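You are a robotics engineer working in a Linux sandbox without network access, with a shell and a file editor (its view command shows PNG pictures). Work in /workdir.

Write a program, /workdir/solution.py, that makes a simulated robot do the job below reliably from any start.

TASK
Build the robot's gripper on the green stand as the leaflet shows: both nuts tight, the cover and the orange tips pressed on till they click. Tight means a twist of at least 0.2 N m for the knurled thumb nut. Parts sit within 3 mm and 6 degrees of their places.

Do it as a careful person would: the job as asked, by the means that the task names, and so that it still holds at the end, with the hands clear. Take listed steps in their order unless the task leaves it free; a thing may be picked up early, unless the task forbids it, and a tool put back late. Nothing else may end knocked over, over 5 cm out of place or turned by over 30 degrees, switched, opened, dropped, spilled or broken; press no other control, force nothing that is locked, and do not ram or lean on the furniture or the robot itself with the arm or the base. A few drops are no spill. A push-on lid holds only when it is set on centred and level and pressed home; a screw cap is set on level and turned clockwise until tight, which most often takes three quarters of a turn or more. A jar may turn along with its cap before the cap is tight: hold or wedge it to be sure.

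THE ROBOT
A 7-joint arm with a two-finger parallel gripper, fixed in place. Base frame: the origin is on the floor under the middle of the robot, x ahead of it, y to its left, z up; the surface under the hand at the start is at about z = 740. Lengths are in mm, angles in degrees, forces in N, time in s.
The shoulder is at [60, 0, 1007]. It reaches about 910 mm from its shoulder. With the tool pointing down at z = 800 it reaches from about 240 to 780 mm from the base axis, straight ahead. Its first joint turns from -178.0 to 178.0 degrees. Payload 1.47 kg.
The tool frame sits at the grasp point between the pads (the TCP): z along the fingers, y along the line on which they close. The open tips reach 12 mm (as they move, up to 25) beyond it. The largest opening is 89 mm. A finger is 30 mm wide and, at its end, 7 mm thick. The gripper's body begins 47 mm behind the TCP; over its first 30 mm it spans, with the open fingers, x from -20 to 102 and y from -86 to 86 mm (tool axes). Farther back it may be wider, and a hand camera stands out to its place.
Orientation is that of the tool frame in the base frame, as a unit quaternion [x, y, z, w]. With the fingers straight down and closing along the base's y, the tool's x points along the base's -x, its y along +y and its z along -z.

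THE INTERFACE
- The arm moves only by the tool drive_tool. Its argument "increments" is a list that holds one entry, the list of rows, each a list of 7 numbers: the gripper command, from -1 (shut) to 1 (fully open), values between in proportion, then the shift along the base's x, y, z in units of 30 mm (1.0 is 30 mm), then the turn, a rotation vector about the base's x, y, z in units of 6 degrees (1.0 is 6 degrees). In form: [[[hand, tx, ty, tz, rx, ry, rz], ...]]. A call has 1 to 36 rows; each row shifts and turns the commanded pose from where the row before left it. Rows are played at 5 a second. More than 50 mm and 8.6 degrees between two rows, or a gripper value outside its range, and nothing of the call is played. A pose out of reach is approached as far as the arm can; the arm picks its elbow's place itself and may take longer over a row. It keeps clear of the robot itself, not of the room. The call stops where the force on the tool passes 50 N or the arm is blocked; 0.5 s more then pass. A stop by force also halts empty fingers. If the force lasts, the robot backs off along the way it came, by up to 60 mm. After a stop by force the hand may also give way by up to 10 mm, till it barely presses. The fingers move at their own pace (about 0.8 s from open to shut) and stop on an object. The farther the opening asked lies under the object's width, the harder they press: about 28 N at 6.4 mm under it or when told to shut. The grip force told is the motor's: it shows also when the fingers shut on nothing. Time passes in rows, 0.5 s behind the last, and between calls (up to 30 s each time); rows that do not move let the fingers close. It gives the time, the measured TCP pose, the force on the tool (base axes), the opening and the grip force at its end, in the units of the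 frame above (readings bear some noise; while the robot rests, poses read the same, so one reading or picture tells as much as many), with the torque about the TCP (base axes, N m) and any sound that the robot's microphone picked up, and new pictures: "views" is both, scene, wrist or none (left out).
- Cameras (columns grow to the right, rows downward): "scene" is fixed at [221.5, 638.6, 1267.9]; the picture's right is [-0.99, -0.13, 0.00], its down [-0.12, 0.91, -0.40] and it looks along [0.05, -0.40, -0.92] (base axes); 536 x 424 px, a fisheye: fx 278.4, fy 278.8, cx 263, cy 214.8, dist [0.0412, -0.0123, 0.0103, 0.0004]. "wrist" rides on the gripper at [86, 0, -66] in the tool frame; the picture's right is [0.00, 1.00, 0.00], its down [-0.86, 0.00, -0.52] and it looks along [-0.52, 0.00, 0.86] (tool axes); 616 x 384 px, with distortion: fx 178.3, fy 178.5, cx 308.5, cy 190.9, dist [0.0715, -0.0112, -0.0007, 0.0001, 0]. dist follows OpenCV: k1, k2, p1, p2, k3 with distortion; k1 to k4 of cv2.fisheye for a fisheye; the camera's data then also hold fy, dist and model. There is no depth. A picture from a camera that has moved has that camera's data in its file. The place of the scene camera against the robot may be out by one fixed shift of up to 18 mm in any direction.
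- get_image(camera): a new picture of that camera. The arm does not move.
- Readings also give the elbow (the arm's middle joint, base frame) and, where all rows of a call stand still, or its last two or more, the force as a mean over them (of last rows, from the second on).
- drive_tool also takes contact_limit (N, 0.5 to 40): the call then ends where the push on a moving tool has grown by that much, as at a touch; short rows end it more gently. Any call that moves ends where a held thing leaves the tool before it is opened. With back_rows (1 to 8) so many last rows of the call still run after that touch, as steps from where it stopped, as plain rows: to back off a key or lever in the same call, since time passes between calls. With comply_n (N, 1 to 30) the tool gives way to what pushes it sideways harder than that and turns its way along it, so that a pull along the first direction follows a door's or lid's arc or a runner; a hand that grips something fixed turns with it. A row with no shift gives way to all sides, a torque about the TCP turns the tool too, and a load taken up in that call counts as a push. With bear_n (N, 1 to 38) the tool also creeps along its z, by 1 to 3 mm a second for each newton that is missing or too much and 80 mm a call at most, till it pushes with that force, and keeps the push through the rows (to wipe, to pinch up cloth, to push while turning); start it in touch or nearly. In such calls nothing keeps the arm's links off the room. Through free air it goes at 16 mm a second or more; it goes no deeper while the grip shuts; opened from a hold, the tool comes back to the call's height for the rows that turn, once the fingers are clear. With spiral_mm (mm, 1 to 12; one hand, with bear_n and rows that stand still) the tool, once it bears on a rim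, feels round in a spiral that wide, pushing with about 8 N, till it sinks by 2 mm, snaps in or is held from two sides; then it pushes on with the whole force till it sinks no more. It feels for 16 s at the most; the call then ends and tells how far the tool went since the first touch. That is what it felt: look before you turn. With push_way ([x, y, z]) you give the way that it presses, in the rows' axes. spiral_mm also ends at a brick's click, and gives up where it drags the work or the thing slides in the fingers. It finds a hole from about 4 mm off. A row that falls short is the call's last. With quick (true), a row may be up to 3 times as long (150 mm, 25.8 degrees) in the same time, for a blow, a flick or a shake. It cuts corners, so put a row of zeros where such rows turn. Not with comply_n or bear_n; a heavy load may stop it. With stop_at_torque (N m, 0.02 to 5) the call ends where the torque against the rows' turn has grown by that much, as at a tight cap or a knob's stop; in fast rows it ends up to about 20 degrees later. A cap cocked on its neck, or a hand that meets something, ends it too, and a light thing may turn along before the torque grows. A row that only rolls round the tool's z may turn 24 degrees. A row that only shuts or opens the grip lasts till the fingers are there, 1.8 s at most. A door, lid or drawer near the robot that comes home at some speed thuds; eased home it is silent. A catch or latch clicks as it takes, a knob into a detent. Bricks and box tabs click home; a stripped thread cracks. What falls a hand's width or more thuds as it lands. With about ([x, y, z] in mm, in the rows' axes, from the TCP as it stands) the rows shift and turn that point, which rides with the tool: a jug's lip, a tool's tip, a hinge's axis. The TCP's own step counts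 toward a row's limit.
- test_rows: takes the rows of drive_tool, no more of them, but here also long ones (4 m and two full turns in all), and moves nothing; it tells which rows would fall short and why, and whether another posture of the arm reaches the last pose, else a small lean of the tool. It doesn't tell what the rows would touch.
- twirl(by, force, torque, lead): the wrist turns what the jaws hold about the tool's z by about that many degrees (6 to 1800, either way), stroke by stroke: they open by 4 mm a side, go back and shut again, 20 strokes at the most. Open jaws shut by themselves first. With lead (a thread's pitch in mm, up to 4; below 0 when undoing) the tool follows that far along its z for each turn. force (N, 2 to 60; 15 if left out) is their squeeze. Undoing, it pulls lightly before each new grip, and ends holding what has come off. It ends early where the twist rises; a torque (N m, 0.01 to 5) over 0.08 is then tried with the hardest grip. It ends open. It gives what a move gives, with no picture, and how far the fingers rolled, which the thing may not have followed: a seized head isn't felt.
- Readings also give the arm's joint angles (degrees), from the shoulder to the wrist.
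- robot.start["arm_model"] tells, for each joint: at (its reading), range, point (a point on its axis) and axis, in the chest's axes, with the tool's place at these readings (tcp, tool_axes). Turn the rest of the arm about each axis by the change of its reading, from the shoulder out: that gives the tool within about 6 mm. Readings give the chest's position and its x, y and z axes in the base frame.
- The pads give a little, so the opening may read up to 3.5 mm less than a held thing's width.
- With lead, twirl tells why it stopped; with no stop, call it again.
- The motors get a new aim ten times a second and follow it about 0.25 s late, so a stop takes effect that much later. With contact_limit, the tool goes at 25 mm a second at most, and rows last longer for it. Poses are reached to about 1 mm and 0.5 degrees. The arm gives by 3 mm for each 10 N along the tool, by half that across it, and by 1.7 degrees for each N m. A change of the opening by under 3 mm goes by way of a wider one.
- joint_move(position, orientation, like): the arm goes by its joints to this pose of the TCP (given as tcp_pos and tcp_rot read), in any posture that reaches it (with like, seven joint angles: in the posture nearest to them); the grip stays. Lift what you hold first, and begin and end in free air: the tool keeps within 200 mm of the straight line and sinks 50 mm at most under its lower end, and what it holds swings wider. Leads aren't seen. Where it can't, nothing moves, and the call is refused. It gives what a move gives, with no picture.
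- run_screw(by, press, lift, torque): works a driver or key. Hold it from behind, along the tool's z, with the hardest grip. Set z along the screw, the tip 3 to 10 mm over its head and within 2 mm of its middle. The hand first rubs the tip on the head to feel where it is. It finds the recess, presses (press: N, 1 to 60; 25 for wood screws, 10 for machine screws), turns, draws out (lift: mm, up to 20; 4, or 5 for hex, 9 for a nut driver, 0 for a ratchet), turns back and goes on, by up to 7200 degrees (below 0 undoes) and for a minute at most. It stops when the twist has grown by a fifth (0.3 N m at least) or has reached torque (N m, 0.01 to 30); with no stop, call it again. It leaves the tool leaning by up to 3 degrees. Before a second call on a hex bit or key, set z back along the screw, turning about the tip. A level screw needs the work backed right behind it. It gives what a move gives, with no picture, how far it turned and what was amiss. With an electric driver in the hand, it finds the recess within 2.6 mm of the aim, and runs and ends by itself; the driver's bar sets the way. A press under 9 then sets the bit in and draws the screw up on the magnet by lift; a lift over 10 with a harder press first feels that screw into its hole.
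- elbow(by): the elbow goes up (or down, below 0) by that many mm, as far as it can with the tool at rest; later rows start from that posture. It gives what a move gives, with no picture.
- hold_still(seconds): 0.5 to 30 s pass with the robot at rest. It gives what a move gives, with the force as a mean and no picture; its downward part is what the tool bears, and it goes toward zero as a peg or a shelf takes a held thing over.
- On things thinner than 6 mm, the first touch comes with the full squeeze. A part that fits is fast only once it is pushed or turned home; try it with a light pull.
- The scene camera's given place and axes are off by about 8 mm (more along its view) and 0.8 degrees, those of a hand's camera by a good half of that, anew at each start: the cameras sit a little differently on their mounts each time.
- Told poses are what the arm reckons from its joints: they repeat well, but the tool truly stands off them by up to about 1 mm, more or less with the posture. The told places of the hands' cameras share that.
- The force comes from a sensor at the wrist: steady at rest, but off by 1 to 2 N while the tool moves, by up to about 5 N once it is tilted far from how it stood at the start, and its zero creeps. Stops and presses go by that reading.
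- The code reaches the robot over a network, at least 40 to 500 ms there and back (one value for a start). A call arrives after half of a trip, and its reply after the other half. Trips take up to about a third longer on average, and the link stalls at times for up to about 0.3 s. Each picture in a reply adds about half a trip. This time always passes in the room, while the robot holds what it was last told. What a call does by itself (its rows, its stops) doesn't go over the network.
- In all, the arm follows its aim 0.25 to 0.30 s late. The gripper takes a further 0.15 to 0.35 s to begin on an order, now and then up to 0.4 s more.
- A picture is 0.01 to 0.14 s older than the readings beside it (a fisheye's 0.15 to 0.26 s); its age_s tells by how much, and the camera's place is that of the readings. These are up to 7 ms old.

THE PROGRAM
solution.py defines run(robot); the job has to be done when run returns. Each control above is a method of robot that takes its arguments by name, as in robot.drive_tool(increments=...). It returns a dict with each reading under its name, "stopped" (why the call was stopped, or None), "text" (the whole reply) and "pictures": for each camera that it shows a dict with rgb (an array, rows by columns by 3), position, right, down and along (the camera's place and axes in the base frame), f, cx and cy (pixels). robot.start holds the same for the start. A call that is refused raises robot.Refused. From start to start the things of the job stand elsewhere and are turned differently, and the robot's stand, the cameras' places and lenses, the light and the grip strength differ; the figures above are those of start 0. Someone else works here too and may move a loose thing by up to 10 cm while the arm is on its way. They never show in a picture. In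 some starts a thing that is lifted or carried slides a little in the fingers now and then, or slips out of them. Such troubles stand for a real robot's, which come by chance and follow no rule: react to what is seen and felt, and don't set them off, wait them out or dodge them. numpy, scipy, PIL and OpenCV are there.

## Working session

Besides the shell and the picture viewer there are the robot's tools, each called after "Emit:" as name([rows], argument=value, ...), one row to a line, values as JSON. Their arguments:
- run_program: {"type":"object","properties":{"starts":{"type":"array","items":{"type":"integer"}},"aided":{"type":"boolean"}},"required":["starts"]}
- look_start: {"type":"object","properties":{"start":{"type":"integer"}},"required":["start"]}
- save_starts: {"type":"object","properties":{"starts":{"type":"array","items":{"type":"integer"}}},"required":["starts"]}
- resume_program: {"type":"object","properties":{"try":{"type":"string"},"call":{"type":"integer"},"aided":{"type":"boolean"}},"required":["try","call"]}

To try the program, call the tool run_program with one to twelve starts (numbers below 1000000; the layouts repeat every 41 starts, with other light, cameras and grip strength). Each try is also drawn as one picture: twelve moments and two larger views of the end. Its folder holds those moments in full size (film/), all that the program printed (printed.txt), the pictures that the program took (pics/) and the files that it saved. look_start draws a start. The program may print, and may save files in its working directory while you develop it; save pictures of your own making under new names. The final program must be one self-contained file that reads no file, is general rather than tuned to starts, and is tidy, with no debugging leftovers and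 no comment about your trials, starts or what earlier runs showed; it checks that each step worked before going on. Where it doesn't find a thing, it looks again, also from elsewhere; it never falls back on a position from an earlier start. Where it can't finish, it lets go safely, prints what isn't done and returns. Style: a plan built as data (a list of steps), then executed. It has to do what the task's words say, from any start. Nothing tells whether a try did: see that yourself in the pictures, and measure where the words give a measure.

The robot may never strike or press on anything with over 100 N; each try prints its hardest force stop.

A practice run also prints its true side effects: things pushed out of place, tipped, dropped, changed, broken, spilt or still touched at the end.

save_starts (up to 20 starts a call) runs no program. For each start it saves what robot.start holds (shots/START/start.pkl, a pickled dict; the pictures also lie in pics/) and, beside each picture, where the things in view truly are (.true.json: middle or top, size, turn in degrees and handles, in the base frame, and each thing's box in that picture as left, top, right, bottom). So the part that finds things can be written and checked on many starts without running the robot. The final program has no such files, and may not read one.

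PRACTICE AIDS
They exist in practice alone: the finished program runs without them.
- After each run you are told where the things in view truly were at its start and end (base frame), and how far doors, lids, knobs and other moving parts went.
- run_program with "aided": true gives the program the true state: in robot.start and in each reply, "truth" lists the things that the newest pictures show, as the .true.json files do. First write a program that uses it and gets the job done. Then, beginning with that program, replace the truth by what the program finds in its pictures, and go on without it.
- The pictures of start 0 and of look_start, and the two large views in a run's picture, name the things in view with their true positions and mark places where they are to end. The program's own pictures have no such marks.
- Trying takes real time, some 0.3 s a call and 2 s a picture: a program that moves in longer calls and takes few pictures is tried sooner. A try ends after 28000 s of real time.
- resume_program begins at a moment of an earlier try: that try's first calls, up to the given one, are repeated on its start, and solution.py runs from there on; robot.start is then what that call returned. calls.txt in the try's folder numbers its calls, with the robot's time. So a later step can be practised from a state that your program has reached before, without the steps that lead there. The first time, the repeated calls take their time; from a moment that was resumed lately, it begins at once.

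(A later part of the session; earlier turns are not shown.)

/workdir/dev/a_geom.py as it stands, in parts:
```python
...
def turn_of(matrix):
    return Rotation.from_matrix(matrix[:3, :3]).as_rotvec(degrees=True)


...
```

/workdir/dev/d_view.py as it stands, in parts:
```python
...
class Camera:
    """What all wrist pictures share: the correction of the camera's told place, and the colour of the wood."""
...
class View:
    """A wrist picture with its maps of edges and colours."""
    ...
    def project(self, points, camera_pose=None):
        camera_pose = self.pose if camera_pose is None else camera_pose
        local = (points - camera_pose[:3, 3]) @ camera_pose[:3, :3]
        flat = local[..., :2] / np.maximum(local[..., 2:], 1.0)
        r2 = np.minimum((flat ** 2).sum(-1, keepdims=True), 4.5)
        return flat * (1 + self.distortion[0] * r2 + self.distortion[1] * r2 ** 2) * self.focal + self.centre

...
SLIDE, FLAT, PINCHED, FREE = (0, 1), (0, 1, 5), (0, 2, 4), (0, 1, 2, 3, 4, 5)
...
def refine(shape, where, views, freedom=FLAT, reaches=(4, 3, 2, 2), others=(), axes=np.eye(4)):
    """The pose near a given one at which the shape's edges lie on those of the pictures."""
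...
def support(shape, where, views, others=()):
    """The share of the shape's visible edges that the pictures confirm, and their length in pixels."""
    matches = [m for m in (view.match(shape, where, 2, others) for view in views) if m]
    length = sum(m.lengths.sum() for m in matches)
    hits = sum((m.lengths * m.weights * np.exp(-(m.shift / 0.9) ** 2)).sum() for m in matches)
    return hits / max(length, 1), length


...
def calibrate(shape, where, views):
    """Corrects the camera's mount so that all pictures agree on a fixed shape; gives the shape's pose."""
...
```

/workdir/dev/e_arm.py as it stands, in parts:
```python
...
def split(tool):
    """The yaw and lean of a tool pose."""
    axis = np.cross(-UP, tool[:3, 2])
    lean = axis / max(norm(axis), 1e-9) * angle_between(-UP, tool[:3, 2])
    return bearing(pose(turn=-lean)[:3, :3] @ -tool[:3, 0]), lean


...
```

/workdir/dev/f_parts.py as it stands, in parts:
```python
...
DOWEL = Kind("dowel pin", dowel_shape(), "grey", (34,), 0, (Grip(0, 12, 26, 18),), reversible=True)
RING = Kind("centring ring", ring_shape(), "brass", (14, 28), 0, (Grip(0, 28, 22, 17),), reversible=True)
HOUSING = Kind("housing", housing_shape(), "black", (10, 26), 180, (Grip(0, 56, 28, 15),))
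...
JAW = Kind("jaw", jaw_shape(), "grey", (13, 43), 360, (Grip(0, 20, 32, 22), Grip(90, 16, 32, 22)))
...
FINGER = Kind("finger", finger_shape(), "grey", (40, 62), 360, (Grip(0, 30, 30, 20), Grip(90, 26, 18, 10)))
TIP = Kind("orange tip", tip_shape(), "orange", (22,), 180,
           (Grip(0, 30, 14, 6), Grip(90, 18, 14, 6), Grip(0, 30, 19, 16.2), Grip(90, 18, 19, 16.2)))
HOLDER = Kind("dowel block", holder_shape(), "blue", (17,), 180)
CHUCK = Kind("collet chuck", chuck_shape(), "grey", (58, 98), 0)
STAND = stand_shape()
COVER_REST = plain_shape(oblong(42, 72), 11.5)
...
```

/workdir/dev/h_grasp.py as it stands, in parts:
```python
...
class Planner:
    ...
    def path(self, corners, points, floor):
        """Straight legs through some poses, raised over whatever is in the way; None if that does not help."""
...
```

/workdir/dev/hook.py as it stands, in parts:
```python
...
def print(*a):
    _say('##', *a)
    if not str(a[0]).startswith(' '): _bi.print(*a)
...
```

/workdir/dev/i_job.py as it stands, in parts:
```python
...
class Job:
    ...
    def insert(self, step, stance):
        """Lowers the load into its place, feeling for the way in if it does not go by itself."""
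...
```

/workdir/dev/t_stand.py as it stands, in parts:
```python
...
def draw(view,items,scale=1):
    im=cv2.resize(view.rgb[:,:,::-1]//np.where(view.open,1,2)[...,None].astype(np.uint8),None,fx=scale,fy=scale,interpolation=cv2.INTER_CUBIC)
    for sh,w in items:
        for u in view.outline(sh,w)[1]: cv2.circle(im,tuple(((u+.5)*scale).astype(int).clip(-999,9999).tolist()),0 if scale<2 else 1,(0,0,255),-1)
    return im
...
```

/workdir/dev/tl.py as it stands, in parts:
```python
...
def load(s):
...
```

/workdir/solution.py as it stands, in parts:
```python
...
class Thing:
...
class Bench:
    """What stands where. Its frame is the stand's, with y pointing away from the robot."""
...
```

```bash
cd /workdir/dev; cat > tr.py <<'E'
from i_job import *
import pickle,glob,sys,time
from t_stand import draw
KINDS={k.name:k for k in (DOWEL,RING,HOUSING,NUT,PINION,JAW,COVER,FINGER,TIP,HOLDER,CHUCK)}
def rundir(r,s): return f'/workdir/runs/{r:03d}_start{s}'
def state(d,n=None):
    fs=sorted(glob.glob(d+'/s[0-9]*.pkl')); f=fs[0] if n is None else [f for f in fs if int(f.split('/')[-1][1:4])<=n][-1]
    z=pickle.load(open(f,'rb')); cam=Camera.__new__(Camera); cam.mount=z['mount']; cam.wood=z['wood']; cam.calibrated=True
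    b=Bench(z['frame']); b.bare=z['bare']; b.top=z['top']; b.room=[Thing(sh,p) for sh,p in zip((LEAFLET,WALL,WALL,WALL),z['room'])]
    b.things=[Thing(STAND,p) if k=='stand' else Thing(COVER_REST,p) if k=='rest' else Thing(KINDS[k].shape,p,KINDS[k],l) for k,p,l in z['things']]
    return b,cam,z
def readings(d,lo=0,hi=9999): return {int(f[-7:-4]):pickle.load(open(f,'rb')) for f in sorted(glob.glob(d+'/v*.pkl')) if lo<=int(f[-7:-4])<=hi}
def bright(im): return (255*(im/255.)**0.65).astype(np.uint8)
def crop(v,items,p,half=70,scale=3):
    im=bright(draw(v,items,scale)); u=(v.project(p)+.5)*scale
    return cv2.getRectSubPix(im,(2*half*scale,)*2,tuple(u.tolist()))
E
cat > /tmp/x.py <<'E'
import sys; sys.path.insert(0,'/workdir/dev')
from tr import *
for s in (1,14,27,34):
    d=rundir(16,s); b,cam,z=state(d); R=readings(d); V=[View(r,cam) for r in R.values()][:16]
    print(s,cam.mount[:3,3].round(1),turn_of(cam.mount).round(2),[round(support(STAND,b.frame,[v])[0],2) for v in V[:6]],[r['pictures']['wrist'].get('age_s') for r in R.values()][:6])
    print('   ',[(refine(STAND,b.frame,[v],FREE)-b.frame)[:3,3].round(1).tolist() for v in V[:6]])
    S=calibrate(STAND,b.frame,V[:6]); print('   ',cam.mount[:3,3].round(1),turn_of(cam.mount).round(2),[round(support(STAND,S,[v])[0],2) for v in V[:6]],(S-b.frame)[:3,3].round(1))
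import tl
D,V,S,P,T=tl.load(1); cam=V[0].camera; print(cam.mount[:3,3].round(1),turn_of(cam.mount).round(2),[round(support(STAND,S,[v])[0],2) for v in V[1:7]])
E
python /tmp/x.py; head -20 ../runs/016_start1/log.txt
```

```text
1 [ 8.2 -3.9  6.3] [-0.07  0.5  -0.44] [np.float64(0.68), np.float64(0.71), np.float64(0.73), np.float64(0.68), np.float64(0.71), np.float64(0.75)] [0.028, 0.031, 0.03, 0.049, 0.048, 0.047]
    [[-0.2, 0.6, -1.1], [-0.1, -0.0, 0.0], [0.2, -0.1, 0.1], [-0.3, -0.1, 0.4], [-0.5, 0.2, 0.3], [-0.4, 0.5, -0.2]]
    [ 8.2 -3.9  6.4] [-0.05  0.49 -0.41] [np.float64(0.68), np.float64(0.71), np.float64(0.73), np.float64(0.69), np.float64(0.72), np.float64(0.75)] [ 0. -0.  0.]
14 [ 0.3 -3.2 -3.8] [-0.57  0.21 -0.04] [np.float64(0.67), np.float64(0.65), np.float64(0.74), np.float64(0.67), np.float64(0.71), np.float64(0.72)] [0.028, 0.047, 0.019, 0.045, 0.04, 0.044]
    [[-0.2, 0.3, -0.7], [0.0, 0.2, -0.3], [0.1, -0.0, 0.2], [-0.3, -0.0, 0.4], [-0.3, 0.2, 0.1], [-0.4, 0.3, 0.2]]
    [ 0.3 -3.2 -3.7] [-0.56  0.19  0.04] [np.float64(0.67), np.float64(0.65), np.float64(0.74), np.float64(0.67), np.float64(0.71), np.float64(0.72)] [ 0. -0.  0.]
27 [-1.6 -0.1 -3.7] [-0.36  0.15 -0.41] [np.float64(0.82), np.float64(0.71), np.float64(0.8), np.float64(0.79), np.float64(0.78), np.float64(0.82)] [0.04, 0.038, 0.017, 0.037, 0.037, 0.046]
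    [[0.1, 0.1, -0.4], [-0.2, -0.1, -0.2], [-0.0, 0.2, 0.0], [-0.4, 0.2, 0.4], [-0.1, 0.2, 0.6], [0.3, -0.3, 0.0]]
    [-1.7 -0.1 -3.7] [-0.35  0.14 -0.35] [np.float64(0.82), np.float64(0.71), np.float64(0.8), np.float64(0.79), np.float64(0.78), np.float64(0.81)] [0. 0. 0.]
34 [-31.    7.8   5.2] [1.78 4.97 8.73] [np.float64(0.16), np.float64(0.09), np.float64(0.09), np.float64(0.07), np.float64(0.08), np.float64(0.11)] [0.022, 0.034, 0.024, 0.045, 0.026, 0.033]
    [[0.2, 3.3, -7.3], [-2.2, -0.1, -5.0], [0.0, -0.0, 1.4], [-0.3, 1.9, 1.9], [-1.9, 0.5, -1.0], [0.4, -0.3, -0.2]]
    [-38.6   9.5   5.4] [ 3.31  5.42 11.98] [np.float64(0.17), np.float64(0.07), np.float64(0.06), np.float64(0.06), np.float64(0.09), np.float64(0.09)] [6.7 2.4 0. ]
[ 8.2 -3.8  6.3] [-0.17  0.4  -0.12] [np.float64(0.68), np.float64(0.69), np.float64(0.72), np.float64(0.68), np.float64(0.76), np.float64(0.74)]
1 1.7 drive 3  [291.9, 380.0, 999.7] F [1.2, 0.1, 0.0] w 8.0 j7 -115.7 
2 6.1 drive 19  [291.8, 379.7, 999.5] F [0.2, -0.3, 0.0] w 8.0 j7 -3.4 
3 7.1 elbow  {'by': 300} [291.9, 379.8, 999.7] F [-0.1, -0.3, 0.0] w 8.0 j7 -3.6 out of reach, approached as far as the arm can: row 1
4 8.1 drive 2 {'views': 'wrist'} [291.8, 379.8, 999.6] F [-0.2, -0.1, -0.1] w 8.0 j7 -3.6 
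5 9.4 drive 3  [296.3, 394.9, 890.6] F [-0.6, 0.5, 0.2] w 8.0 j7 1.4 
6 10.4 drive 2 {'views': 'wrist'} [296.0, 394.5, 890.1] F [0.2, 0.2, 0.1] w 8.0 j7 1.4 
7 14.7 drive 18  [371.6, 436.3, 850.3] F [-0.5, 0.2, -0.1] w 8.0 j7 -118.5 
8 15.8 drive 2 {'views': 'wrist'} [371.6, 436.5, 850.4] F [-0.3, -0.1, 0.1] w 8.0 j7 -118.4 
9 18.2 drive 9  [346.4, 392.8, 890.4] F [0.0, -0.1, -0.6] w 8.0 j7 -63.3 
10 19.3 drive 2 {'views': 'wrist'} [346.5, 392.9, 890.2] F [-0.1, 0.0, -0.3] w 8.0 j7 -63.4 
11 23.6 drive 18  [271.1, 437.7, 890.3] F [0.1, -0.1, -0.3] w 8.0 j7 66.3 
12 24.6 drive 2 {'views': 'wrist'} [271.0, 437.7, 890.2] F [0.2, -0.3, -0.1] w 8.0 j7 66.4 
13 27.1 drive 9  [297.4, 481.3, 850.2] F [0.1, 0.2, -0.1] w 8.0 j7 124.8 
14 28.1 drive 2 {'views': 'wrist'} [297.2, 481.0, 850.2] F [-0.1, 0.1, -0.1] w 8.0 j7 124.6 
15 34.5 drive 22  [55.1, 13.3, 141.7] y95.7 t27.0 F [-0.4, -0.3, -0.2] w 8.0 j7 1.1 
16 35.5 drive 2 {'views': 'wrist'} [55.1, 13.2, 141.6] y95.7 t27.0 F [-0.5, -0.2, -0.2] w 8.0 j7 1.2 
17 38.2 drive 9  [-105.1, 23.2, 138.7] y112.3 t31.0 F [-0.4, -0.3, -0.1] w 8.0 j7 11.0 
18 39.2 drive 2 {'views': 'wrist'} [-105.1, 23.1, 138.7] y112.3 t31.0 F [-0.2, -0.6, 0.4] w 8.0 j7 11.0 
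19 41.7 drive 9  [-267.6, 27.5, 140.2] y125.5 t31.2 F [-0.4, -0.9, 0.3] w 8.0 j7 15.0 
20 42.7 drive 2 {'views': 'wrist'} [-267.1, 27.5, 140.2] y125.5 t31.1 F [-0.4, -0.9, -0.1] w 8.0 j7 15.0 
```

```bash
cd /workdir; ls; ls dev; wc -l dev/*.py; cat dev/a_geom.py dev/b_shapes.py dev/c_hand.py
```

```text
dev
pics
runs
shots
solution.py
start0
tmp
__pycache__
a_geom.py
b_shapes.py
build.py
c_hand.py
d_view.py
e_arm.py
f_parts.py
g_bench.py
h_grasp.py
hook.py
i_job.py
t_det.py
t_mos.py
t_ortho.py
t_plan.py
t_stand.py
tl.py
tr.py
tt.py
   66 dev/a_geom.py
  196 dev/b_shapes.py
    5 dev/build.py
   30 dev/c_hand.py
  261 dev/d_view.py
  136 dev/e_arm.py
   98 dev/f_parts.py
  215 dev/g_bench.py
  163 dev/h_grasp.py
   63 dev/hook.py
  328 dev/i_job.py
   20 dev/t_det.py
   12 dev/t_mos.py
   14 dev/t_ortho.py
   39 dev/t_plan.py
   32 dev/t_stand.py
   26 dev/tl.py
   16 dev/tr.py
   20 dev/tt.py
 1740 total
from dataclasses import dataclass
from functools import lru_cache
from itertools import product

import cv2
import numpy as np
from scipy import ndimage
from scipy.spatial import ConvexHull
from scipy.spatial.transform import Rotation

TABLE = 740.0
UP = np.array([0.0, 0.0, 1.0])


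# ---------------------------------------------------------------- poses (4 x 4 matrices, mm and degrees)

def pose(at=(0, 0, 0), turn=(0, 0, 0)):
    """The pose at a point, turned by a rotation vector."""
    matrix = np.eye(4)
    matrix[:3, :3] = cv2.Rodrigues(np.radians(np.asarray(turn, float)))[0]
    matrix[:3, 3] = at
    return matrix


def level(x=0.0, y=0.0, z=0.0, yaw=0.0):
    return pose((x, y, z), (0, 0, yaw))


def inverse(matrix):
    return np.linalg.inv(matrix)


def carried(matrix, points):
    return points @ matrix[:3, :3].T + matrix[:3, 3]


def turn_of(matrix):
    return Rotation.from_matrix(matrix[:3, :3]).as_rotvec(degrees=True)


def bearing(vector):
    return np.degrees(np.arctan2(vector[1], vector[0]))


def heading(angle):
    return np.array([np.cos(np.radians(angle)), np.sin(np.radians(angle)), 0.0])


def wrapped(angle):
    return (angle + 180) % 360 - 180


def norm(vectors):
    return np.linalg.norm(vectors, axis=-1)


def angle_between(a, b):
    return np.degrees(np.arccos(np.clip(a @ b, -1, 1)))


def raised(matrix, height):
    return level(z=height) @ matrix


def tilt_of(matrix):
    return angle_between(UP, matrix[:3, 2])
from a_geom import *
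# ---------------------------------------------------------------- shapes

def span(x0, x1, y0, y1):
    return np.array([[x0, y0], [x1, y0], [x1, y1], [x0, y1]], float)


def oblong(length, width, x=0.0):
    return span(x - length / 2, x + length / 2, -width / 2, width / 2)


def disc(radius, x=0.0, y=0.0, corners=24):
    angles = np.arange(corners) * 2 * np.pi / corners
    return np.column_stack([x + radius * np.cos(angles), y + radius * np.sin(angles)])


def at_height(outline, z):
    return np.column_stack([outline, np.full(len(outline), float(z))])


class Shape:
    """A rigid thing as sample points on its edges and as convex solids, with the origin in the middle of its foot."""

    def __init__(self, step=2.5):
        self.step = step
        self.samples = np.zeros((0, 9))     # point, tangent, and the wall's normal for a round wall's outline
        self.solids = []
        self.planes = []

    def line(self, a, b, wall=(0, 0, 0)):
        a, b = np.asarray(a, float), np.asarray(b, float)
        count = max(1, round(norm(b - a) / self.step))
        points = a + np.outer((np.arange(count) + 0.5) / count, b - a)
        rest = np.tile([*(b - a) / count, *wall], (count, 1))
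        self.samples = np.vstack([self.samples, np.hstack([points, rest])])
        return self

    def loop(self, outline, z):
        corners = at_height(outline, z)
        for a, b in zip(corners, np.roll(corners, -1, 0)):
            self.line(a, b)
        return self

    def circle(self, radius, z, x=0.0, y=0.0):
        count = max(12, round(2 * np.pi * radius / self.step))
        ring = disc(1, corners=count)
        tangents = at_height(ring[:, ::-1] * [-1, 1] * 2 * np.pi * radius / count, 0)
        rows = np.hstack([at_height(ring * radius + [x, y], z), tangents, 0 * tangents])
        self.samples = np.vstack([self.samples, rows])
        return self

    def solid(self, outline, z0, z1, top=None):
        corners = np.vstack([at_height(outline, z0), at_height(outline if top is None else top, z1)])
        self.solids.append(corners)
        self.planes.append(np.unique(ConvexHull(corners).equations.round(5), axis=0))
        return self

    def uprights(self, outline, z0, z1, top=None):
        for a, b in zip(at_height(outline, z0), at_height(outline if top is None else top, z1)):
            self.line(a, b)
        return self

    def block(self, outline, z0, z1):
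        return self.loop(outline, z0).loop(outline, z1).uprights(outline, z0, z1).solid(outline, z0, z1)

    def barrel(self, radius, z0, z1, x=0.0, y=0.0):
        for u, v in disc(1, corners=48):
            self.line((x + radius * u, y + radius * v, z0), (x + radius * u, y + radius * v, z1), (u, v, 0))
        return self.solid(disc(radius, x, y, 16), z0, z1)

    def cylinder(self, radius, z0, z1):
        return self.barrel(radius, z0, z1).circle(radius, z0).circle(radius, z1)

    def finish(self):
        self.points, self.tangents, self.walls = np.hsplit(self.samples, 3)
        self.corners = np.vstack(self.solids)
        low, high = self.corners.min(0), self.corners.max(0)
        self.middle = (low + high) / 2
        self.size = high - low
        self.radius = norm(self.corners - self.middle).max()
        cloud = np.random.default_rng(0).uniform(low, high, (3000, 3))
        self.filling = cloud[self.distance(cloud) < 0]
        return self

    def distance(self, points):
        """About how far points in the shape's frame are outside it."""
        return np.min([(points @ planes[:, :3].T + planes[:, 3]).max(-1) for planes in self.planes], axis=0)

    def hides(self, points, eye):
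        """Which points lie behind this shape as seen from the eye, all in the shape's frame."""
        hidden = np.zeros(len(points), bool)
        for planes in self.planes:
            out = points @ planes[:, :3].T + planes[:, 3] + 0.4
            rate = (eye - points) @ planes[:, :3].T
            crossing = -out / np.where(rate == 0, 1e-9, rate)
            hidden |= np.where(rate < 0, crossing, 0).max(1).clip(0) < np.where(rate >= 0, crossing, 1).min(1)
        return hidden

    def shown(self, eye):
        """Indices of the edge samples that an eye in the shape's frame sees."""
        sight = (eye - self.points)[:, :2]
        index = np.flatnonzero(np.abs((sight * self.walls[:, :2]).sum(1)) <= 0.066 * norm(sight))
        return index[~self.hides(self.points[index], eye)]


def stand_shape():
    shape = Shape(4).block(oblong(249, 99), 0, 15).block(oblong(204.4, 60.3), 15, 29.8).circle(14.2, 29.8)
    for side in (-1, 1):
        shape.circle(6.3, 29.8, 36 * side).barrel(3.8, 29.8, 47, 85 * side)
    return shape.finish()


def dowel_shape():
    return Shape(2).barrel(6, 1.5, 32.5).circle(4.6, 0).circle(4.6, 34).solid(disc(4.6, corners=8), 0, 34).finish()


def ring_shape():
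    return Shape().barrel(14, 0, 28).circle(14, 0.6).circle(14, 27).circle(9, 0).circle(9, 28).finish()


def housing_shape():
    body, pocket = oblong(114, 56), oblong(104, 44)
    shape = Shape(3.5).loop(body, 0).loop(body, 40).uprights(body, 0, 40).solid(body, 0, 26)
    shape.loop(pocket, 40).loop(pocket, 26).barrel(4, 26, 46).circle(3.5, 46.5)
    for side in (-1, 1):
        shape.solid(span(-57, 57, 22 * side, 28 * side), 0, 40).solid(span(52 * side, 57 * side, -28, 28), 0, 40)
        shape.block(span(57 * side, 100 * side, -16, 16), 0, 10).circle(4.7, 10, 85 * side)
    return shape.finish()


def nut_shape():
    return Shape().cylinder(12.75, 16, 36).barrel(7.8, 0, 16).circle(7.8, 0).circle(4, 0).finish()


def pinion_shape():
    return Shape(2).cylinder(9.5, 0, 13).circle(4.1, 0).circle(4.1, 13).finish()


def jaw_shape():
    foot = np.array([[50, -21.3], [50, -10.3], [12, -10.3], [12, 21.3], [-12, 21.3], [-12, -21.3]])
    post, cap = oblong(16, 20), oblong(13, 17)
    shape = Shape().loop(foot, 0).loop(foot, 13).uprights(foot, 0, 13)
    shape.solid(span(-12, 50, -21.3, -10.3), 0, 13).solid(oblong(24, 42.6), 0, 13)
    return shape.block(post, 13, 42).loop(cap, 43.5).solid(post, 42, 43.5, cap).finish()


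def cover_shape():
    shape = Shape(3.5).block(oblong(114, 56), 0, 8)
    for z in (0, 8):
        shape.loop(oblong(25.2, 21.2, -36), z).loop(oblong(25.2, 21.2, 36), z).circle(4.5, z)
    return shape.finish()


def finger_shape():
    foot, neck, tenon, cap = oblong(26, 30), span(-3, 13, -15, 15), oblong(8, 20, 6), oblong(5.6, 17.6, 6)
    shape = Shape().loop(foot, 0).loop(oblong(17.5, 21.5), 0).uprights(foot, 0, 26).solid(foot, 0, 26)
    shape.line((-13, -15, 26), (-13, 15, 26)).uprights(foot, 26, 47, neck).loop(neck, 47).solid(foot, 26, 47, neck)
    return shape.block(tenon, 47, 60.8).loop(cap, 62).solid(tenon, 60.8, 62, cap).finish()


def tip_shape():
    return Shape().block(oblong(18, 30), 0, 22).loop(oblong(9, 21), 0).finish()


def holder_shape():
    return Shape(3.5).block(oblong(90, 40), 0, 17).circle(6.3, 17, -24).circle(6.3, 17, 24).finish()


def chuck_shape():
    shape = Shape(4).circle(13, 98).circle(16, 98).circle(19.5, 88).barrel(20, 58, 88).circle(31, 58)
    return shape.solid(disc(32), 0, 58).solid(disc(17), 58, 98).finish()


def leaflet_shape():
    shape = Shape(8).solid(span(-210, 210, 0, 195), 0, 265, span(-210, 210, 150, 160))
    corners = [(-210, 150, 265), (-210, 0, 0), (210, 0, 0), (210, 150, 265)]
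    for a, b in zip(corners, corners[1:]):
        shape.line(a, b)
    return shape.finish()


def plain_shape(outline, height, top=None):
    return Shape().solid(outline, 0, height, top).finish()


def skin(solids, step):
    """Points about a step apart on the faces of convex solids."""
    points = []
    for corners in solids:
        for a, b, c in corners[ConvexHull(corners).simplices]:
            count = int(max(norm(a - b), norm(b - c), norm(c - a)) / step) + 1
            u, v = np.tril_indices(count + 1)
            points.append(a + np.outer(u / count, b - a) + np.outer(v / count, c - b))
    points = np.vstack(points)
    thinned = points[np.unique(np.round(points / (0.7 * step)), axis=0, return_index=True)[1]]
    return np.vstack([thinned, *solids])
from b_shapes import *
# ---------------------------------------------------------------- the hand

WRIST_CAMERA = np.array([86.0, 0.0, -66.0])


def tip_reach(opening):
    """How far the fingertips stand beyond the TCP: the fingers swing on 55 mm links."""
    return np.sqrt(55 ** 2 - (opening / 2 - 9) ** 2) - 30.04


def finger_solids(opening):
    """Convex hulls of the pads and their linkages, in the tool frame."""
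    end, inner = tip_reach(opening), opening / 2
    levels = [(0, 15, 0, 7), (33, 16, 0, 14), (48, 19, 0, 27), (70, 20, -2, 38)]
    solids = []
    for side in (-1, 1):
        rings = [at_height(span(-x, x, side * (inner + near), side * (inner + far)), end - back)
                 for back, x, near, far in levels]
        solids += [np.vstack(pair) for pair in zip(rings, rings[1:])]
        solids.append(np.vstack([rings[-1], at_height(span(-20, 20, 0, side * 50), -95)]))
    return solids


@lru_cache(maxsize=None)
def hand_points(opening):
    """Points on the fingers, palm, camera and wrist, in the tool frame."""
    body = Shape().solid(span(-20, 38, -52, 52), -77, -47).solid(oblong(76, 104), -150, -77)
    body.solid(span(38, 102, -45, 45), -110, -47).solid(disc(46, corners=12), -300, -150)
    return np.vstack([skin(finger_solids(opening), 6), skin(body.solids, 13)])
```

```bash
cd /workdir; cat dev/d_view.py dev/e_arm.py dev/f_parts.py
```

```text
from c_hand import *
# ---------------------------------------------------------------- pictures

def chroma(rgb):
    logs = np.log(cv2.GaussianBlur(rgb.astype(np.float32), (0, 0), 1.0) + 6)
    return logs[..., 0] - logs[..., 1], logs[..., 1] - logs[..., 2], logs[..., 1]


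def wood_colour(rgb):
    """The warmest of the picture's frequent colours: the bench top, to which all colours are referred."""
    red, yellow, light = chroma(rgb)
    counts = np.histogram2d(red[light > 3.5], yellow[light > 3.5], 200, [[-0.8, 1.2]] * 2)[0]
    counts = cv2.GaussianBlur(counts, (0, 0), 1.2)
    peaks = np.argwhere((counts == ndimage.maximum_filter(counts, 9)) & (counts > 0.04 * counts.max()))
    return peaks[peaks.sum(1).argmax()] * 0.01 - 0.795


class Camera:
    """What all wrist pictures share: the correction of the camera's told place, and the colour of the wood."""

    def __init__(self, picture):
        self.mount = np.eye(4)
        self.calibrated = False
        self.wood = wood_colour(picture["rgb"])


class View:
    """A wrist picture with its maps of edges and colours."""
    BINS = 12

    def __init__(self, reading, camera):
        picture = reading["pictures"]["wrist"]
        self.camera = camera
        self.rgb = picture["rgb"]
        self.size = np.array(self.rgb.shape[1::-1])
        self.focal = np.array([picture["f"], picture["fy"]])
        self.centre = np.array([picture["cx"], picture["cy"]])
        self.distortion = picture["dist"][:2]
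        self.told = pose(picture["position"])
        axes = np.array([picture["right"], picture["down"], picture["along"]]).T
        self.told[:3, :3] = Rotation.from_matrix(axes).as_matrix()
        self.tool = pose(reading["tcp_pos"], Rotation.from_quat(reading["tcp_rot"]).as_rotvec(degrees=True))
        self.opening = reading["grip_width"]
        self.image = np.log(cv2.GaussianBlur(self.rgb.astype(np.float32), (0, 0), 0.7) + 25)
        self.colours = self.classify()
        self.edges = None
        self.mask_hand()

    @property
    def pose(self):
        return self.told @ self.camera.mount

    @property
    def eye(self):
        return self.pose[:3, 3]

    def project(self, points, camera_pose=None):
        camera_pose = self.pose if camera_pose is None else camera_pose
        local = (points - camera_pose[:3, 3]) @ camera_pose[:3, :3]
        flat = local[..., :2] / np.maximum(local[..., 2:], 1.0)
        r2 = np.minimum((flat ** 2).sum(-1, keepdims=True), 4.5)
        return flat * (1 + self.distortion[0] * r2 + self.distortion[1] * r2 ** 2) * self.focal + self.centre

    def classify(self):
        red, yellow, light = chroma(self.rgb)
        red, yellow = red - self.camera.wood[0], yellow - self.camera.wood[1]
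        wood = np.hypot(red, yellow) < 0.075
        neutral = (yellow < -0.1) & (yellow > -0.45) & (np.abs(red - 0.55 * yellow) < 0.1)
        usual = np.median(light[wood]) if wood.any() else light.mean()
        return {"wood": wood,
                "grey": neutral,
                "black": (yellow < -0.1) & (red > -0.3) & (light < usual - 0.5),
                "green": (red < -0.27) & (yellow > -0.3) & (yellow < 0.02),
                "blue": (yellow < -0.42) & (red < -0.25),
                "brass": (yellow > 0.2) & (red > -0.04) & (red < 0.2),
                "orange": (red > 0.22) & (yellow > 0.05)}

    def mask_hand(self):
        covered = np.zeros(self.rgb.shape[:2], np.uint8)
        for solid in finger_solids(self.opening):
            pixels = self.project(carried(self.tool, solid)).clip(-2000, 2000).astype(np.int32)
            cv2.fillConvexPoly(covered, cv2.convexHull(pixels), 1)
        rim = 5 if self.camera.calibrated else 41
        covered = cv2.dilate(covered, np.ones((rim, rim), np.uint8))
        covered[int(0.87 * self.size[1]):] = covered[:4] = covered[:, :4] = covered[:, -4:] = 1
        self.open = covered == 0
        self.edges = None

    def cells(self, pixels):
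        """Row and column indices for pixel positions; those outside fall on the masked border."""
        cells = (pixels + 0.5).clip(0, self.size - 1).astype(np.intp)
        return cells[..., 1], cells[..., 0]

    def shows(self, colour, points):
        cells = self.cells(self.project(points))
        return self.colours[colour][cells] & self.open[cells]

    def edge_maps(self):
        """For each direction of an edge, how clearly one runs at or next to each pixel: -127 (none) to 127."""
        if self.edges is None:
            gx, gy = (cv2.Sobel(self.image, cv2.CV_32F, *order) / 8 for order in ((1, 0), (0, 1)))
            xx, xy, yy = (cv2.GaussianBlur(p.sum(2), (0, 0), 0.7) for p in (gx * gx, gx * gy, gy * gy))
            maps = []
            for angle in np.arange(self.BINS) * np.pi / self.BINS:
                c, s = np.cos(angle), np.sin(angle)
                across = (s * s * xx - 2 * s * c * xy + c * c * yy).clip(0)
                strength = (np.sqrt(across) - 1.5 * np.sqrt((xx + yy - across).clip(0))).clip(0)
                clear = cv2.GaussianBlur(strength / (strength + 0.035), (0, 0), 0.8)
                maps.append(np.where(self.open, (clear - 0.22) * 160, 0).astype(np.int8))
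            self.edges = np.array(maps)
        return self.edges

    def outline(self, shape, where, others=()):
        """The edge samples of a shape that this picture shows: their indices, pixels and pixel tangents."""
        index = shape.shown(carried(inverse(where), self.eye))
        points = carried(where, shape.points[index])
        ahead = (points - self.eye) @ self.pose[:3, 2] > 0.4 * norm(points - self.eye)
        index, points = index[ahead], points[ahead]
        for other in others:
            back = inverse(other.pose)
            free = ~other.shape.hides(carried(back, points), carried(back, self.eye))
            index, points = index[free], points[free]
        pixels = self.project(points)
        return index, pixels, self.project(points + shape.tangents[index] @ where[:3, :3].T) - pixels

    def match(self, shape, where, reach, others=()):
        """The picture's edges within reach of the shape's: sample indices, edge pixels, normals and weights."""
        index, pixels, tangents = self.outline(shape, where, others)
        keep = self.open[self.cells(pixels)] & (norm(tangents) > 0.25)
        index, pixels, tangents = index[keep], pixels[keep], tangents[keep]
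        if len(index) < 3:
            return None
        lengths = norm(tangents)
        tangents = tangents / lengths[:, None]
        normals = tangents[:, ::-1] * [1, -1]
        steps = np.arange(-reach - 1.5, reach + 1.6, 0.5)
        lines = (pixels[:, None] + normals[:, None] * steps[:, None]).astype(np.float32)
        profile = sum(cv2.remap(self.image, lines + np.float32(k * tangents[:, None]), None, cv2.INTER_CUBIC,
                                borderMode=cv2.BORDER_REPLICATE) for k in (-1, 0, 1)) / 3
        slope = norm(profile[:, 2:] - profile[:, :-2])
        inner, steps = slope[:, 1:-1], steps[2:-2]
        peaks = (inner >= slope[:, 2:]) & (inner > slope[:, :-2])
        merit = peaks * np.sqrt(inner) * np.exp(-(steps / reach) ** 2)
        best, rows = merit.argmax(1), np.arange(len(index))
        before, peak, after = (slope[rows, best + k] for k in range(3))
        shift = steps[best] + 0.25 * (before - after) / np.minimum(before - 2 * peak + after, -1e-9)
        weights = ((peak - 0.02) / 0.08).clip(0, 1) * (merit.max(1) > 0)
        shift = np.where(weights > 0, shift, 0)
        return Match(self, shape.points[index], pixels + normals * shift[:, None], normals, weights, lengths, shift)


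class Match:
    """Edge samples of a shape paired with the edges found for them in one picture."""

    def __init__(self, view, points, pixels, normals, weights, lengths, shift):
        self.view, self.points, self.pixels, self.normals = view, points, pixels, normals
        self.weights, self.lengths, self.shift = weights, lengths, shift

    def misses(self, where, mount):
        seen = self.view.project(carried(where, self.points), self.view.told @ mount)
        return ((seen - self.pixels) * self.normals).sum(1) * self.weights


# ---------------------------------------------------------------- fitting shapes to pictures

SLIDE, FLAT, PINCHED, FREE = (0, 1), (0, 1, 5), (0, 2, 4), (0, 1, 2, 3, 4, 5)


def nudged(where, pivot, change, axes=np.eye(4)):
    """A pose shifted and turned about a pivot by six numbers, given in some axes."""
    about = axes.copy()
    about[:3, 3] = pivot
    return about @ pose(change[:3], change[3:]) @ inverse(about) @ where


def settle(misses, count, scale, stiffness=0.05):
    """Robust Gauss-Newton steps from zero on a function that gives misses in pixels."""
    values = np.zeros(count)
    for _ in range(3):
        now = misses(values)
        slopes = np.column_stack([(misses(values + step) - now) * 100 for step in 0.01 * np.eye(count)])
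        weighted = slopes.T / (1 + (now / scale) ** 2)
        values -= np.linalg.solve(weighted @ slopes + stiffness * np.eye(count), weighted @ now + stiffness * values)
    return values


def refine(shape, where, views, freedom=FLAT, reaches=(4, 3, 2, 2), others=(), axes=np.eye(4)):
    """The pose near a given one at which the shape's edges lie on those of the pictures."""
    spread = np.eye(6)[list(freedom)]
    for reach in reaches:
        matches = [m for m in (view.match(shape, where, reach, others) for view in views) if m]
        if not matches:
            break
        pivot = carried(where, shape.middle * [freedom == FREE, freedom == FREE, 1])

        def misses(values):
            trial = nudged(where, pivot, values @ spread, axes)
            return np.concatenate([m.misses(trial, m.view.camera.mount) for m in matches])

        where = nudged(where, pivot, settle(misses, len(freedom), 0.25 * reach) @ spread, axes)
    return where


def support(shape, where, views, others=()):
    """The share of the shape's visible edges that the pictures confirm, and their length in pixels."""
    matches = [m for m in (view.match(shape, where, 2, others) for view in views) if m]
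    length = sum(m.lengths.sum() for m in matches)
    hits = sum((m.lengths * m.weights * np.exp(-(m.shift / 0.9) ** 2)).sum() for m in matches)
    return hits / max(length, 1), length


def scan(shape, rest, views, centre, half, step, yaws):
    """The best-scoring pose of a resting shape among the given yaws and a square grid of places."""
    grid = np.arange(-half, half + 0.1, step)
    offsets = np.stack(np.meshgrid(grid, grid), -1).reshape(-1, 2).astype(np.float32)
    best = (-np.inf, None)
    for yaw in yaws:
        where = level(*centre[:2], 0, yaw) @ rest
        scores = np.zeros(len(offsets))
        for view in views:
            index, pixels, tangents = view.outline(shape, where)
            points = carried(where, shape.points[index])
            slopes = np.stack([view.project(points + axis) - pixels for axis in np.eye(3)[:2]], 1)
            rows, columns = view.cells(pixels[:, None].astype(np.float32) + offsets @ slopes.astype(np.float32))
            bins = np.round(np.arctan2(tangents[:, 1], tangents[:, 0]) / np.pi * View.BINS).astype(int) % View.BINS
            scores += norm(tangents) @ view.edge_maps()[bins[:, None], rows, columns]
        if scores.max() > best[0]:
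            best = (scores.max(), level(*offsets[scores.argmax()]) @ where)
    return best[0] / 127, best[1]


def fit_in_hand(shape, where, view):
    """The pose of a held shape: the expected one, unless the picture clearly shows it slid or turned between the pads."""
    seen = refine(shape, where, [view], PINCHED, (4, 3, 2, 2), axes=view.tool)
    print("  in hand", np.round(support(shape, where, [view]), 2), np.round(support(shape, seen, [view]), 2),
          (view.tool[:3, :3].T @ (seen - where)[:3, 3]).round(1), (view.tool[:3, :3].T @ turn_of(seen @ inverse(where))).round(1))
    return where


def calibrate(shape, where, views):
    """Corrects the camera's mount so that all pictures agree on a fixed shape; gives the shape's pose."""
    camera = views[0].camera
    guesses = []
    for view in views:
        guess = scan(shape, level(z=TABLE), [view], where[:2, 3], 24, 2, bearing(where[:, 0]) + np.arange(-3, 3.1, 1.5))[1]
        guesses.append(refine(shape, guess, [view], FREE))
    for reach in (2, 4, 3, 2, 2):
        matches = [m for m in (view.match(shape, guess, reach) for view, guess in zip(views, guesses)) if m]

        def trial(values):
            return where @ level(values[0], values[1], 0, values[2]), camera.mount @ pose(values[3:6], values[6:])

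        def misses(values):
            return np.concatenate([m.misses(*trial(values)) for m in matches])

        where, camera.mount = trial(settle(misses, 9, 0.25 * reach if camera.calibrated else 5))
        camera.calibrated = True
        guesses = [where] * len(views)
    for view in views:
        view.mask_hand()
    return where
from d_view import *
# ---------------------------------------------------------------- the arm

DOWN = pose(turn=(0, 180, 0))


def tool_pose(at, yaw, lean=(0, 0, 0)):
    """The tool pointing down with its camera opposite the yaw's heading, then leant by a level rotation vector."""
    return pose(at, lean) @ level(yaw=yaw) @ DOWN


def lean_toward(direction, angle):
    """The lean that swings the fingertips toward a heading."""
    return heading(direction - 90) * angle


def split(tool):
    """The yaw and lean of a tool pose."""
    axis = np.cross(-UP, tool[:3, 2])
    lean = axis / max(norm(axis), 1e-9) * angle_between(-UP, tool[:3, 2])
    return bearing(pose(turn=-lean)[:3, :3] @ -tool[:3, 0]), lean


class Arm:
    """Moves and readings. Every move is sent as steps from the measured pose."""

    def __init__(self, robot):
        self.robot = robot
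        self.reading = robot.start
        self.shoulder = np.array(robot.start["chest position"]) + robot.start["arm_model"]["point"][0]
        self.camera = Camera(robot.start["pictures"]["wrist"])
        self.order = self.opening
        self.clicks = 0

    @property
    def tool(self):
        return pose(self.reading["tcp_pos"], Rotation.from_quat(self.reading["tcp_rot"]).as_rotvec(degrees=True))

    @property
    def opening(self):
        return self.reading["grip_width"]

    @property
    def push(self):
        return self.reading["wrist_force"][2]

    def azimuth(self, point):
        return bearing(point[:2] - self.shoulder[:2])

    def distance(self, point):
        return norm(point[:2] - self.shoulder[:2])

    def spin(self, tool):
        """The last joint's angle for a tool pose, with the elbow up."""
        return wrapped(self.azimuth(tool[:3, 3]) - 180 - split(tool)[0])

    def line(self, start, goal, pace=40.0, twist=7.0, start_spin=None):
        """Evenly spaced poses after the start up to the goal; the wrist turns the way that its joint allows."""
        (yaw0, lean0), (yaw1, lean1) = split(start), split(goal)
        spin0 = self.spin(start)
        if start_spin is not None:
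            spin0 = start_spin + wrapped(spin0 - start_spin)
        turn = wrapped(self.azimuth(goal[:3, 3]) - self.azimuth(start[:3, 3])) - self.spin(goal) + spin0
        turn = wrapped(yaw1 - yaw0) + 360 * round((turn - wrapped(yaw1 - yaw0)) / 360)
        shift = goal[:3, 3] - start[:3, 3]
        count = int(max(norm(shift) / pace, (abs(turn) + norm(lean1 - lean0)) / twist)) + 1
        return [tool_pose(start[:3, 3] + shift * t, yaw0 + turn * t, lean0 + (lean1 - lean0) * t)
                for t in np.arange(1, count + 1) / count]

    def strain(self, tool, reserve=10):
        """How awkward a tool pose is for the arm; infinite if it is not within reach by a reserve."""
        axis, outward = tool[:3, 2], heading(self.azimuth(tool[:3, 3]))
        offset = outward - axis * (axis @ outward)
        stretch = norm(tool[:3, 3] - 247 * axis - 76 * offset / max(norm(offset), 1e-9) - self.shoulder)
        lean, spin = angle_between(-UP, axis), abs(self.spin(tool))
        if not 158 + reserve < stretch < 638 - reserve or lean > 78 - reserve or spin > 160 - reserve:
            return np.inf
        return 0.05 * lean + 0.004 * spin + 0.05 * max(spin - 105, 0) + 0.05 * max(stretch - 605, 0)

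    def rows(self, poses):
        grip = float(np.clip(self.order / 44.5 - 1, -1, 1))
        return [[grip, *map(float, (b - a)[:3, 3] / 30), *map(float, turn_of(b @ inverse(a)) / 6)]
                for a, b in zip([self.tool, *poses], poses)]

    def take(self, reading):
        """Takes in a reply; false if the move was stopped."""
        self.reading = reading
        self.clicks += any(sound in str(reading.get("heard")) for sound in ("snap", "click"))
        return not reading["stopped"]

    def follow(self, poses, **options):
        rows = self.rows(poses)
        return all(self.take(self.robot.drive_tool(increments=[rows[first:first + 36]], **options))
                   for first in range(0, len(rows), 36))

    def move(self, goal, pace=40.0, **options):
        return self.follow(self.line(self.tool, goal, pace, start_spin=self.reading["joint angles"][6]), **options)

    def rise(self, height, pace=12.0):
        return self.move(raised(self.tool, height), pace)

    def sink(self, depth, limit, pace=2.5):
        """Goes straight down; false if it met a push of the limit on the way."""
        return self.move(raised(self.tool, -depth), pace, contact_limit=limit)

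    def align(self, goal, point):
        """Takes a pose, and corrects until a point given in the tool frame is exactly where that pose puts it."""
        for attempt in range(6):
            aim = goal.copy()
            askew = norm(turn_of(goal @ inverse(self.tool))) > 0.5
            if not askew:
                aim[:3, :3] = self.tool[:3, :3]
            aim[:3, 3] += carried(goal, point) - carried(aim, point)
            error = (aim - self.tool)[:3, 3]
            if norm(error[:2]) < 0.35 and abs(error[2]) < 0.7 and (not askew or attempt > 2):
                break
            if not self.move(aim, 10):
                return False
        return norm(carried(goal, point) - carried(self.tool, point)) < 2

    def stay(self, rows, **options):
        return self.follow([self.tool] * rows, **options)

    def grip(self, opening):
        self.order = opening
        self.stay(1)

    def look(self):
        self.stay(2, views="wrist")
        return View(self.reading, self.camera)

    def raise_elbow(self):
        try:
            self.take(self.robot.elbow(by=300))
        except self.robot.Refused:
            pass
from e_arm import *
# ---------------------------------------------------------------- the parts and the plan

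@dataclass(frozen=True)
class Grip:
    """Two faces of a part to pinch: turned by yaw from its y axis, with the heights of the pinch and the fingertips."""
    yaw: float
    width: float
    pinch: float
    tips: float


@dataclass(eq=False)
class Kind:
    name: str
    shape: Shape
    colour: str
    tops: tuple             # heights of the faces that show its colour from above
    symmetry: int           # it looks the same after this many degrees; 0 if it is round
    grips: tuple = ()
    reversible: bool = False
    lift: float = 0.0       # how high above the bench it is laid out


DOWEL = Kind("dowel pin", dowel_shape(), "grey", (34,), 0, (Grip(0, 12, 26, 18),), reversible=True)
RING = Kind("centring ring", ring_shape(), "brass", (14, 28), 0, (Grip(0, 28, 22, 17),), reversible=True)
HOUSING = Kind("housing", housing_shape(), "black", (10, 26), 180, (Grip(0, 56, 28, 15),))
NUT = Kind("thumb nut", nut_shape(), "grey", (36,), 0, (Grip(0, 25.5, 32, 27.5), Grip(0, 25.5, 24, 18)))
PINION = Kind("pinion", pinion_shape(), "brass", (13,), 0, (Grip(0, 20, 8, 2.5), Grip(0, 20, 11, 7)), reversible=True)
JAW = Kind("jaw", jaw_shape(), "grey", (13, 43), 360, (Grip(0, 20, 32, 22), Grip(90, 16, 32, 22)))
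COVER = Kind("cover", cover_shape(), "blue", (8,), 180, (Grip(0, 56, 5, 1.5),), reversible=True, lift=12)
FINGER = Kind("finger", finger_shape(), "grey", (40, 62), 360, (Grip(0, 30, 30, 20), Grip(90, 26, 18, 10)))
TIP = Kind("orange tip", tip_shape(), "orange", (22,), 180,
           (Grip(0, 30, 14, 6), Grip(90, 18, 14, 6), Grip(0, 30, 19, 16.2), Grip(90, 18, 19, 16.2)))
HOLDER = Kind("dowel block", holder_shape(), "blue", (17,), 180)
CHUCK = Kind("collet chuck", chuck_shape(), "grey", (58, 98), 0)

STAND = stand_shape()
COVER_REST = plain_shape(oblong(42, 72), 11.5)
LEAFLET = leaflet_shape()
WALL = plain_shape(span(2, 400, -2000, 2000), 1000, span(-28, 400, -2000, 2000))
DOWEL_SEATS = (level(-24, 0, 5), level(24, 0, 5))


@dataclass(frozen=True)
class Step:
    """A part's place in the stand's frame, the height at which it first meets the assembly, and how it is fixed."""
    kind: Kind
    place: np.ndarray
    entry: float
    fixing: str = "seat"


PLAN = [
    Step(DOWEL, level(-35.8, 0, 16), 30),
    Step(DOWEL, level(35.8, 0, 16), 30),
    Step(RING, level(0, 0, 16), 30),
    Step(HOUSING, level(0, 0, 30), 50),
    Step(NUT, level(-85, 0, 40), 48, "screw"),
    Step(NUT, level(85, 0, 40), 48, "screw"),
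    Step(PINION, level(0, 0, 56), 76.5),
    Step(JAW, level(-36, 0, 56), 70),
    Step(JAW, level(36, 0, 56, 180), 70),
    Step(COVER, level(0, 0, 70), 99.5, "click"),
    Step(FINGER, level(-36, 0, 81.5), 99.5),
    Step(FINGER, level(36, 0, 81.5, 180), 99.5),
    Step(TIP, level(-30, 0, 129.4), 143.5, "click"),
    Step(TIP, level(30, 0, 129.4), 143.5, "click"),
]


def twins(kind, where):
    """The poses in which a part looks the same as in this one."""
    turns = [level(yaw=yaw) for yaw in range(0, 360, kind.symmetry or 15)]
    if kind.reversible:
        turns += [turn @ pose(2 * kind.shape.middle * UP, (0, 180, 0)) for turn in turns]
    return [where @ turn for turn in turns]


@lru_cache(maxsize=None)
def resting_poses(kind):
    """The ways in which a part can lie on a level face at height zero, upright first."""
    planes = ConvexHull(kind.shape.corners).equations
    centre = kind.shape.filling.mean(0)
    rests = [np.eye(4)]
    for *normal, offset in planes:
        normal = np.array(normal)
        foot = centre - (normal @ centre + offset) * normal
        if (planes[:, :3] @ foot + planes[:, 3]).max() > 0.01:
            continue
        if not kind.symmetry:
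            normal = np.array([norm(normal[:2]), 0, normal[2]])
        axis = np.cross(normal, -UP) + [0, 1e-9, 0]
        rest = pose(turn=axis / norm(axis) * angle_between(normal, -UP))
        rest[:3, 3] = -carried(rest, kind.shape.middle) * [1, 1, 0] - offset * UP
        if all(angle_between(twin[2, :3], rest[2, :3]) > 20 for other in rests for twin in twins(kind, other)):
            rests.append(rest)
    return rests
```

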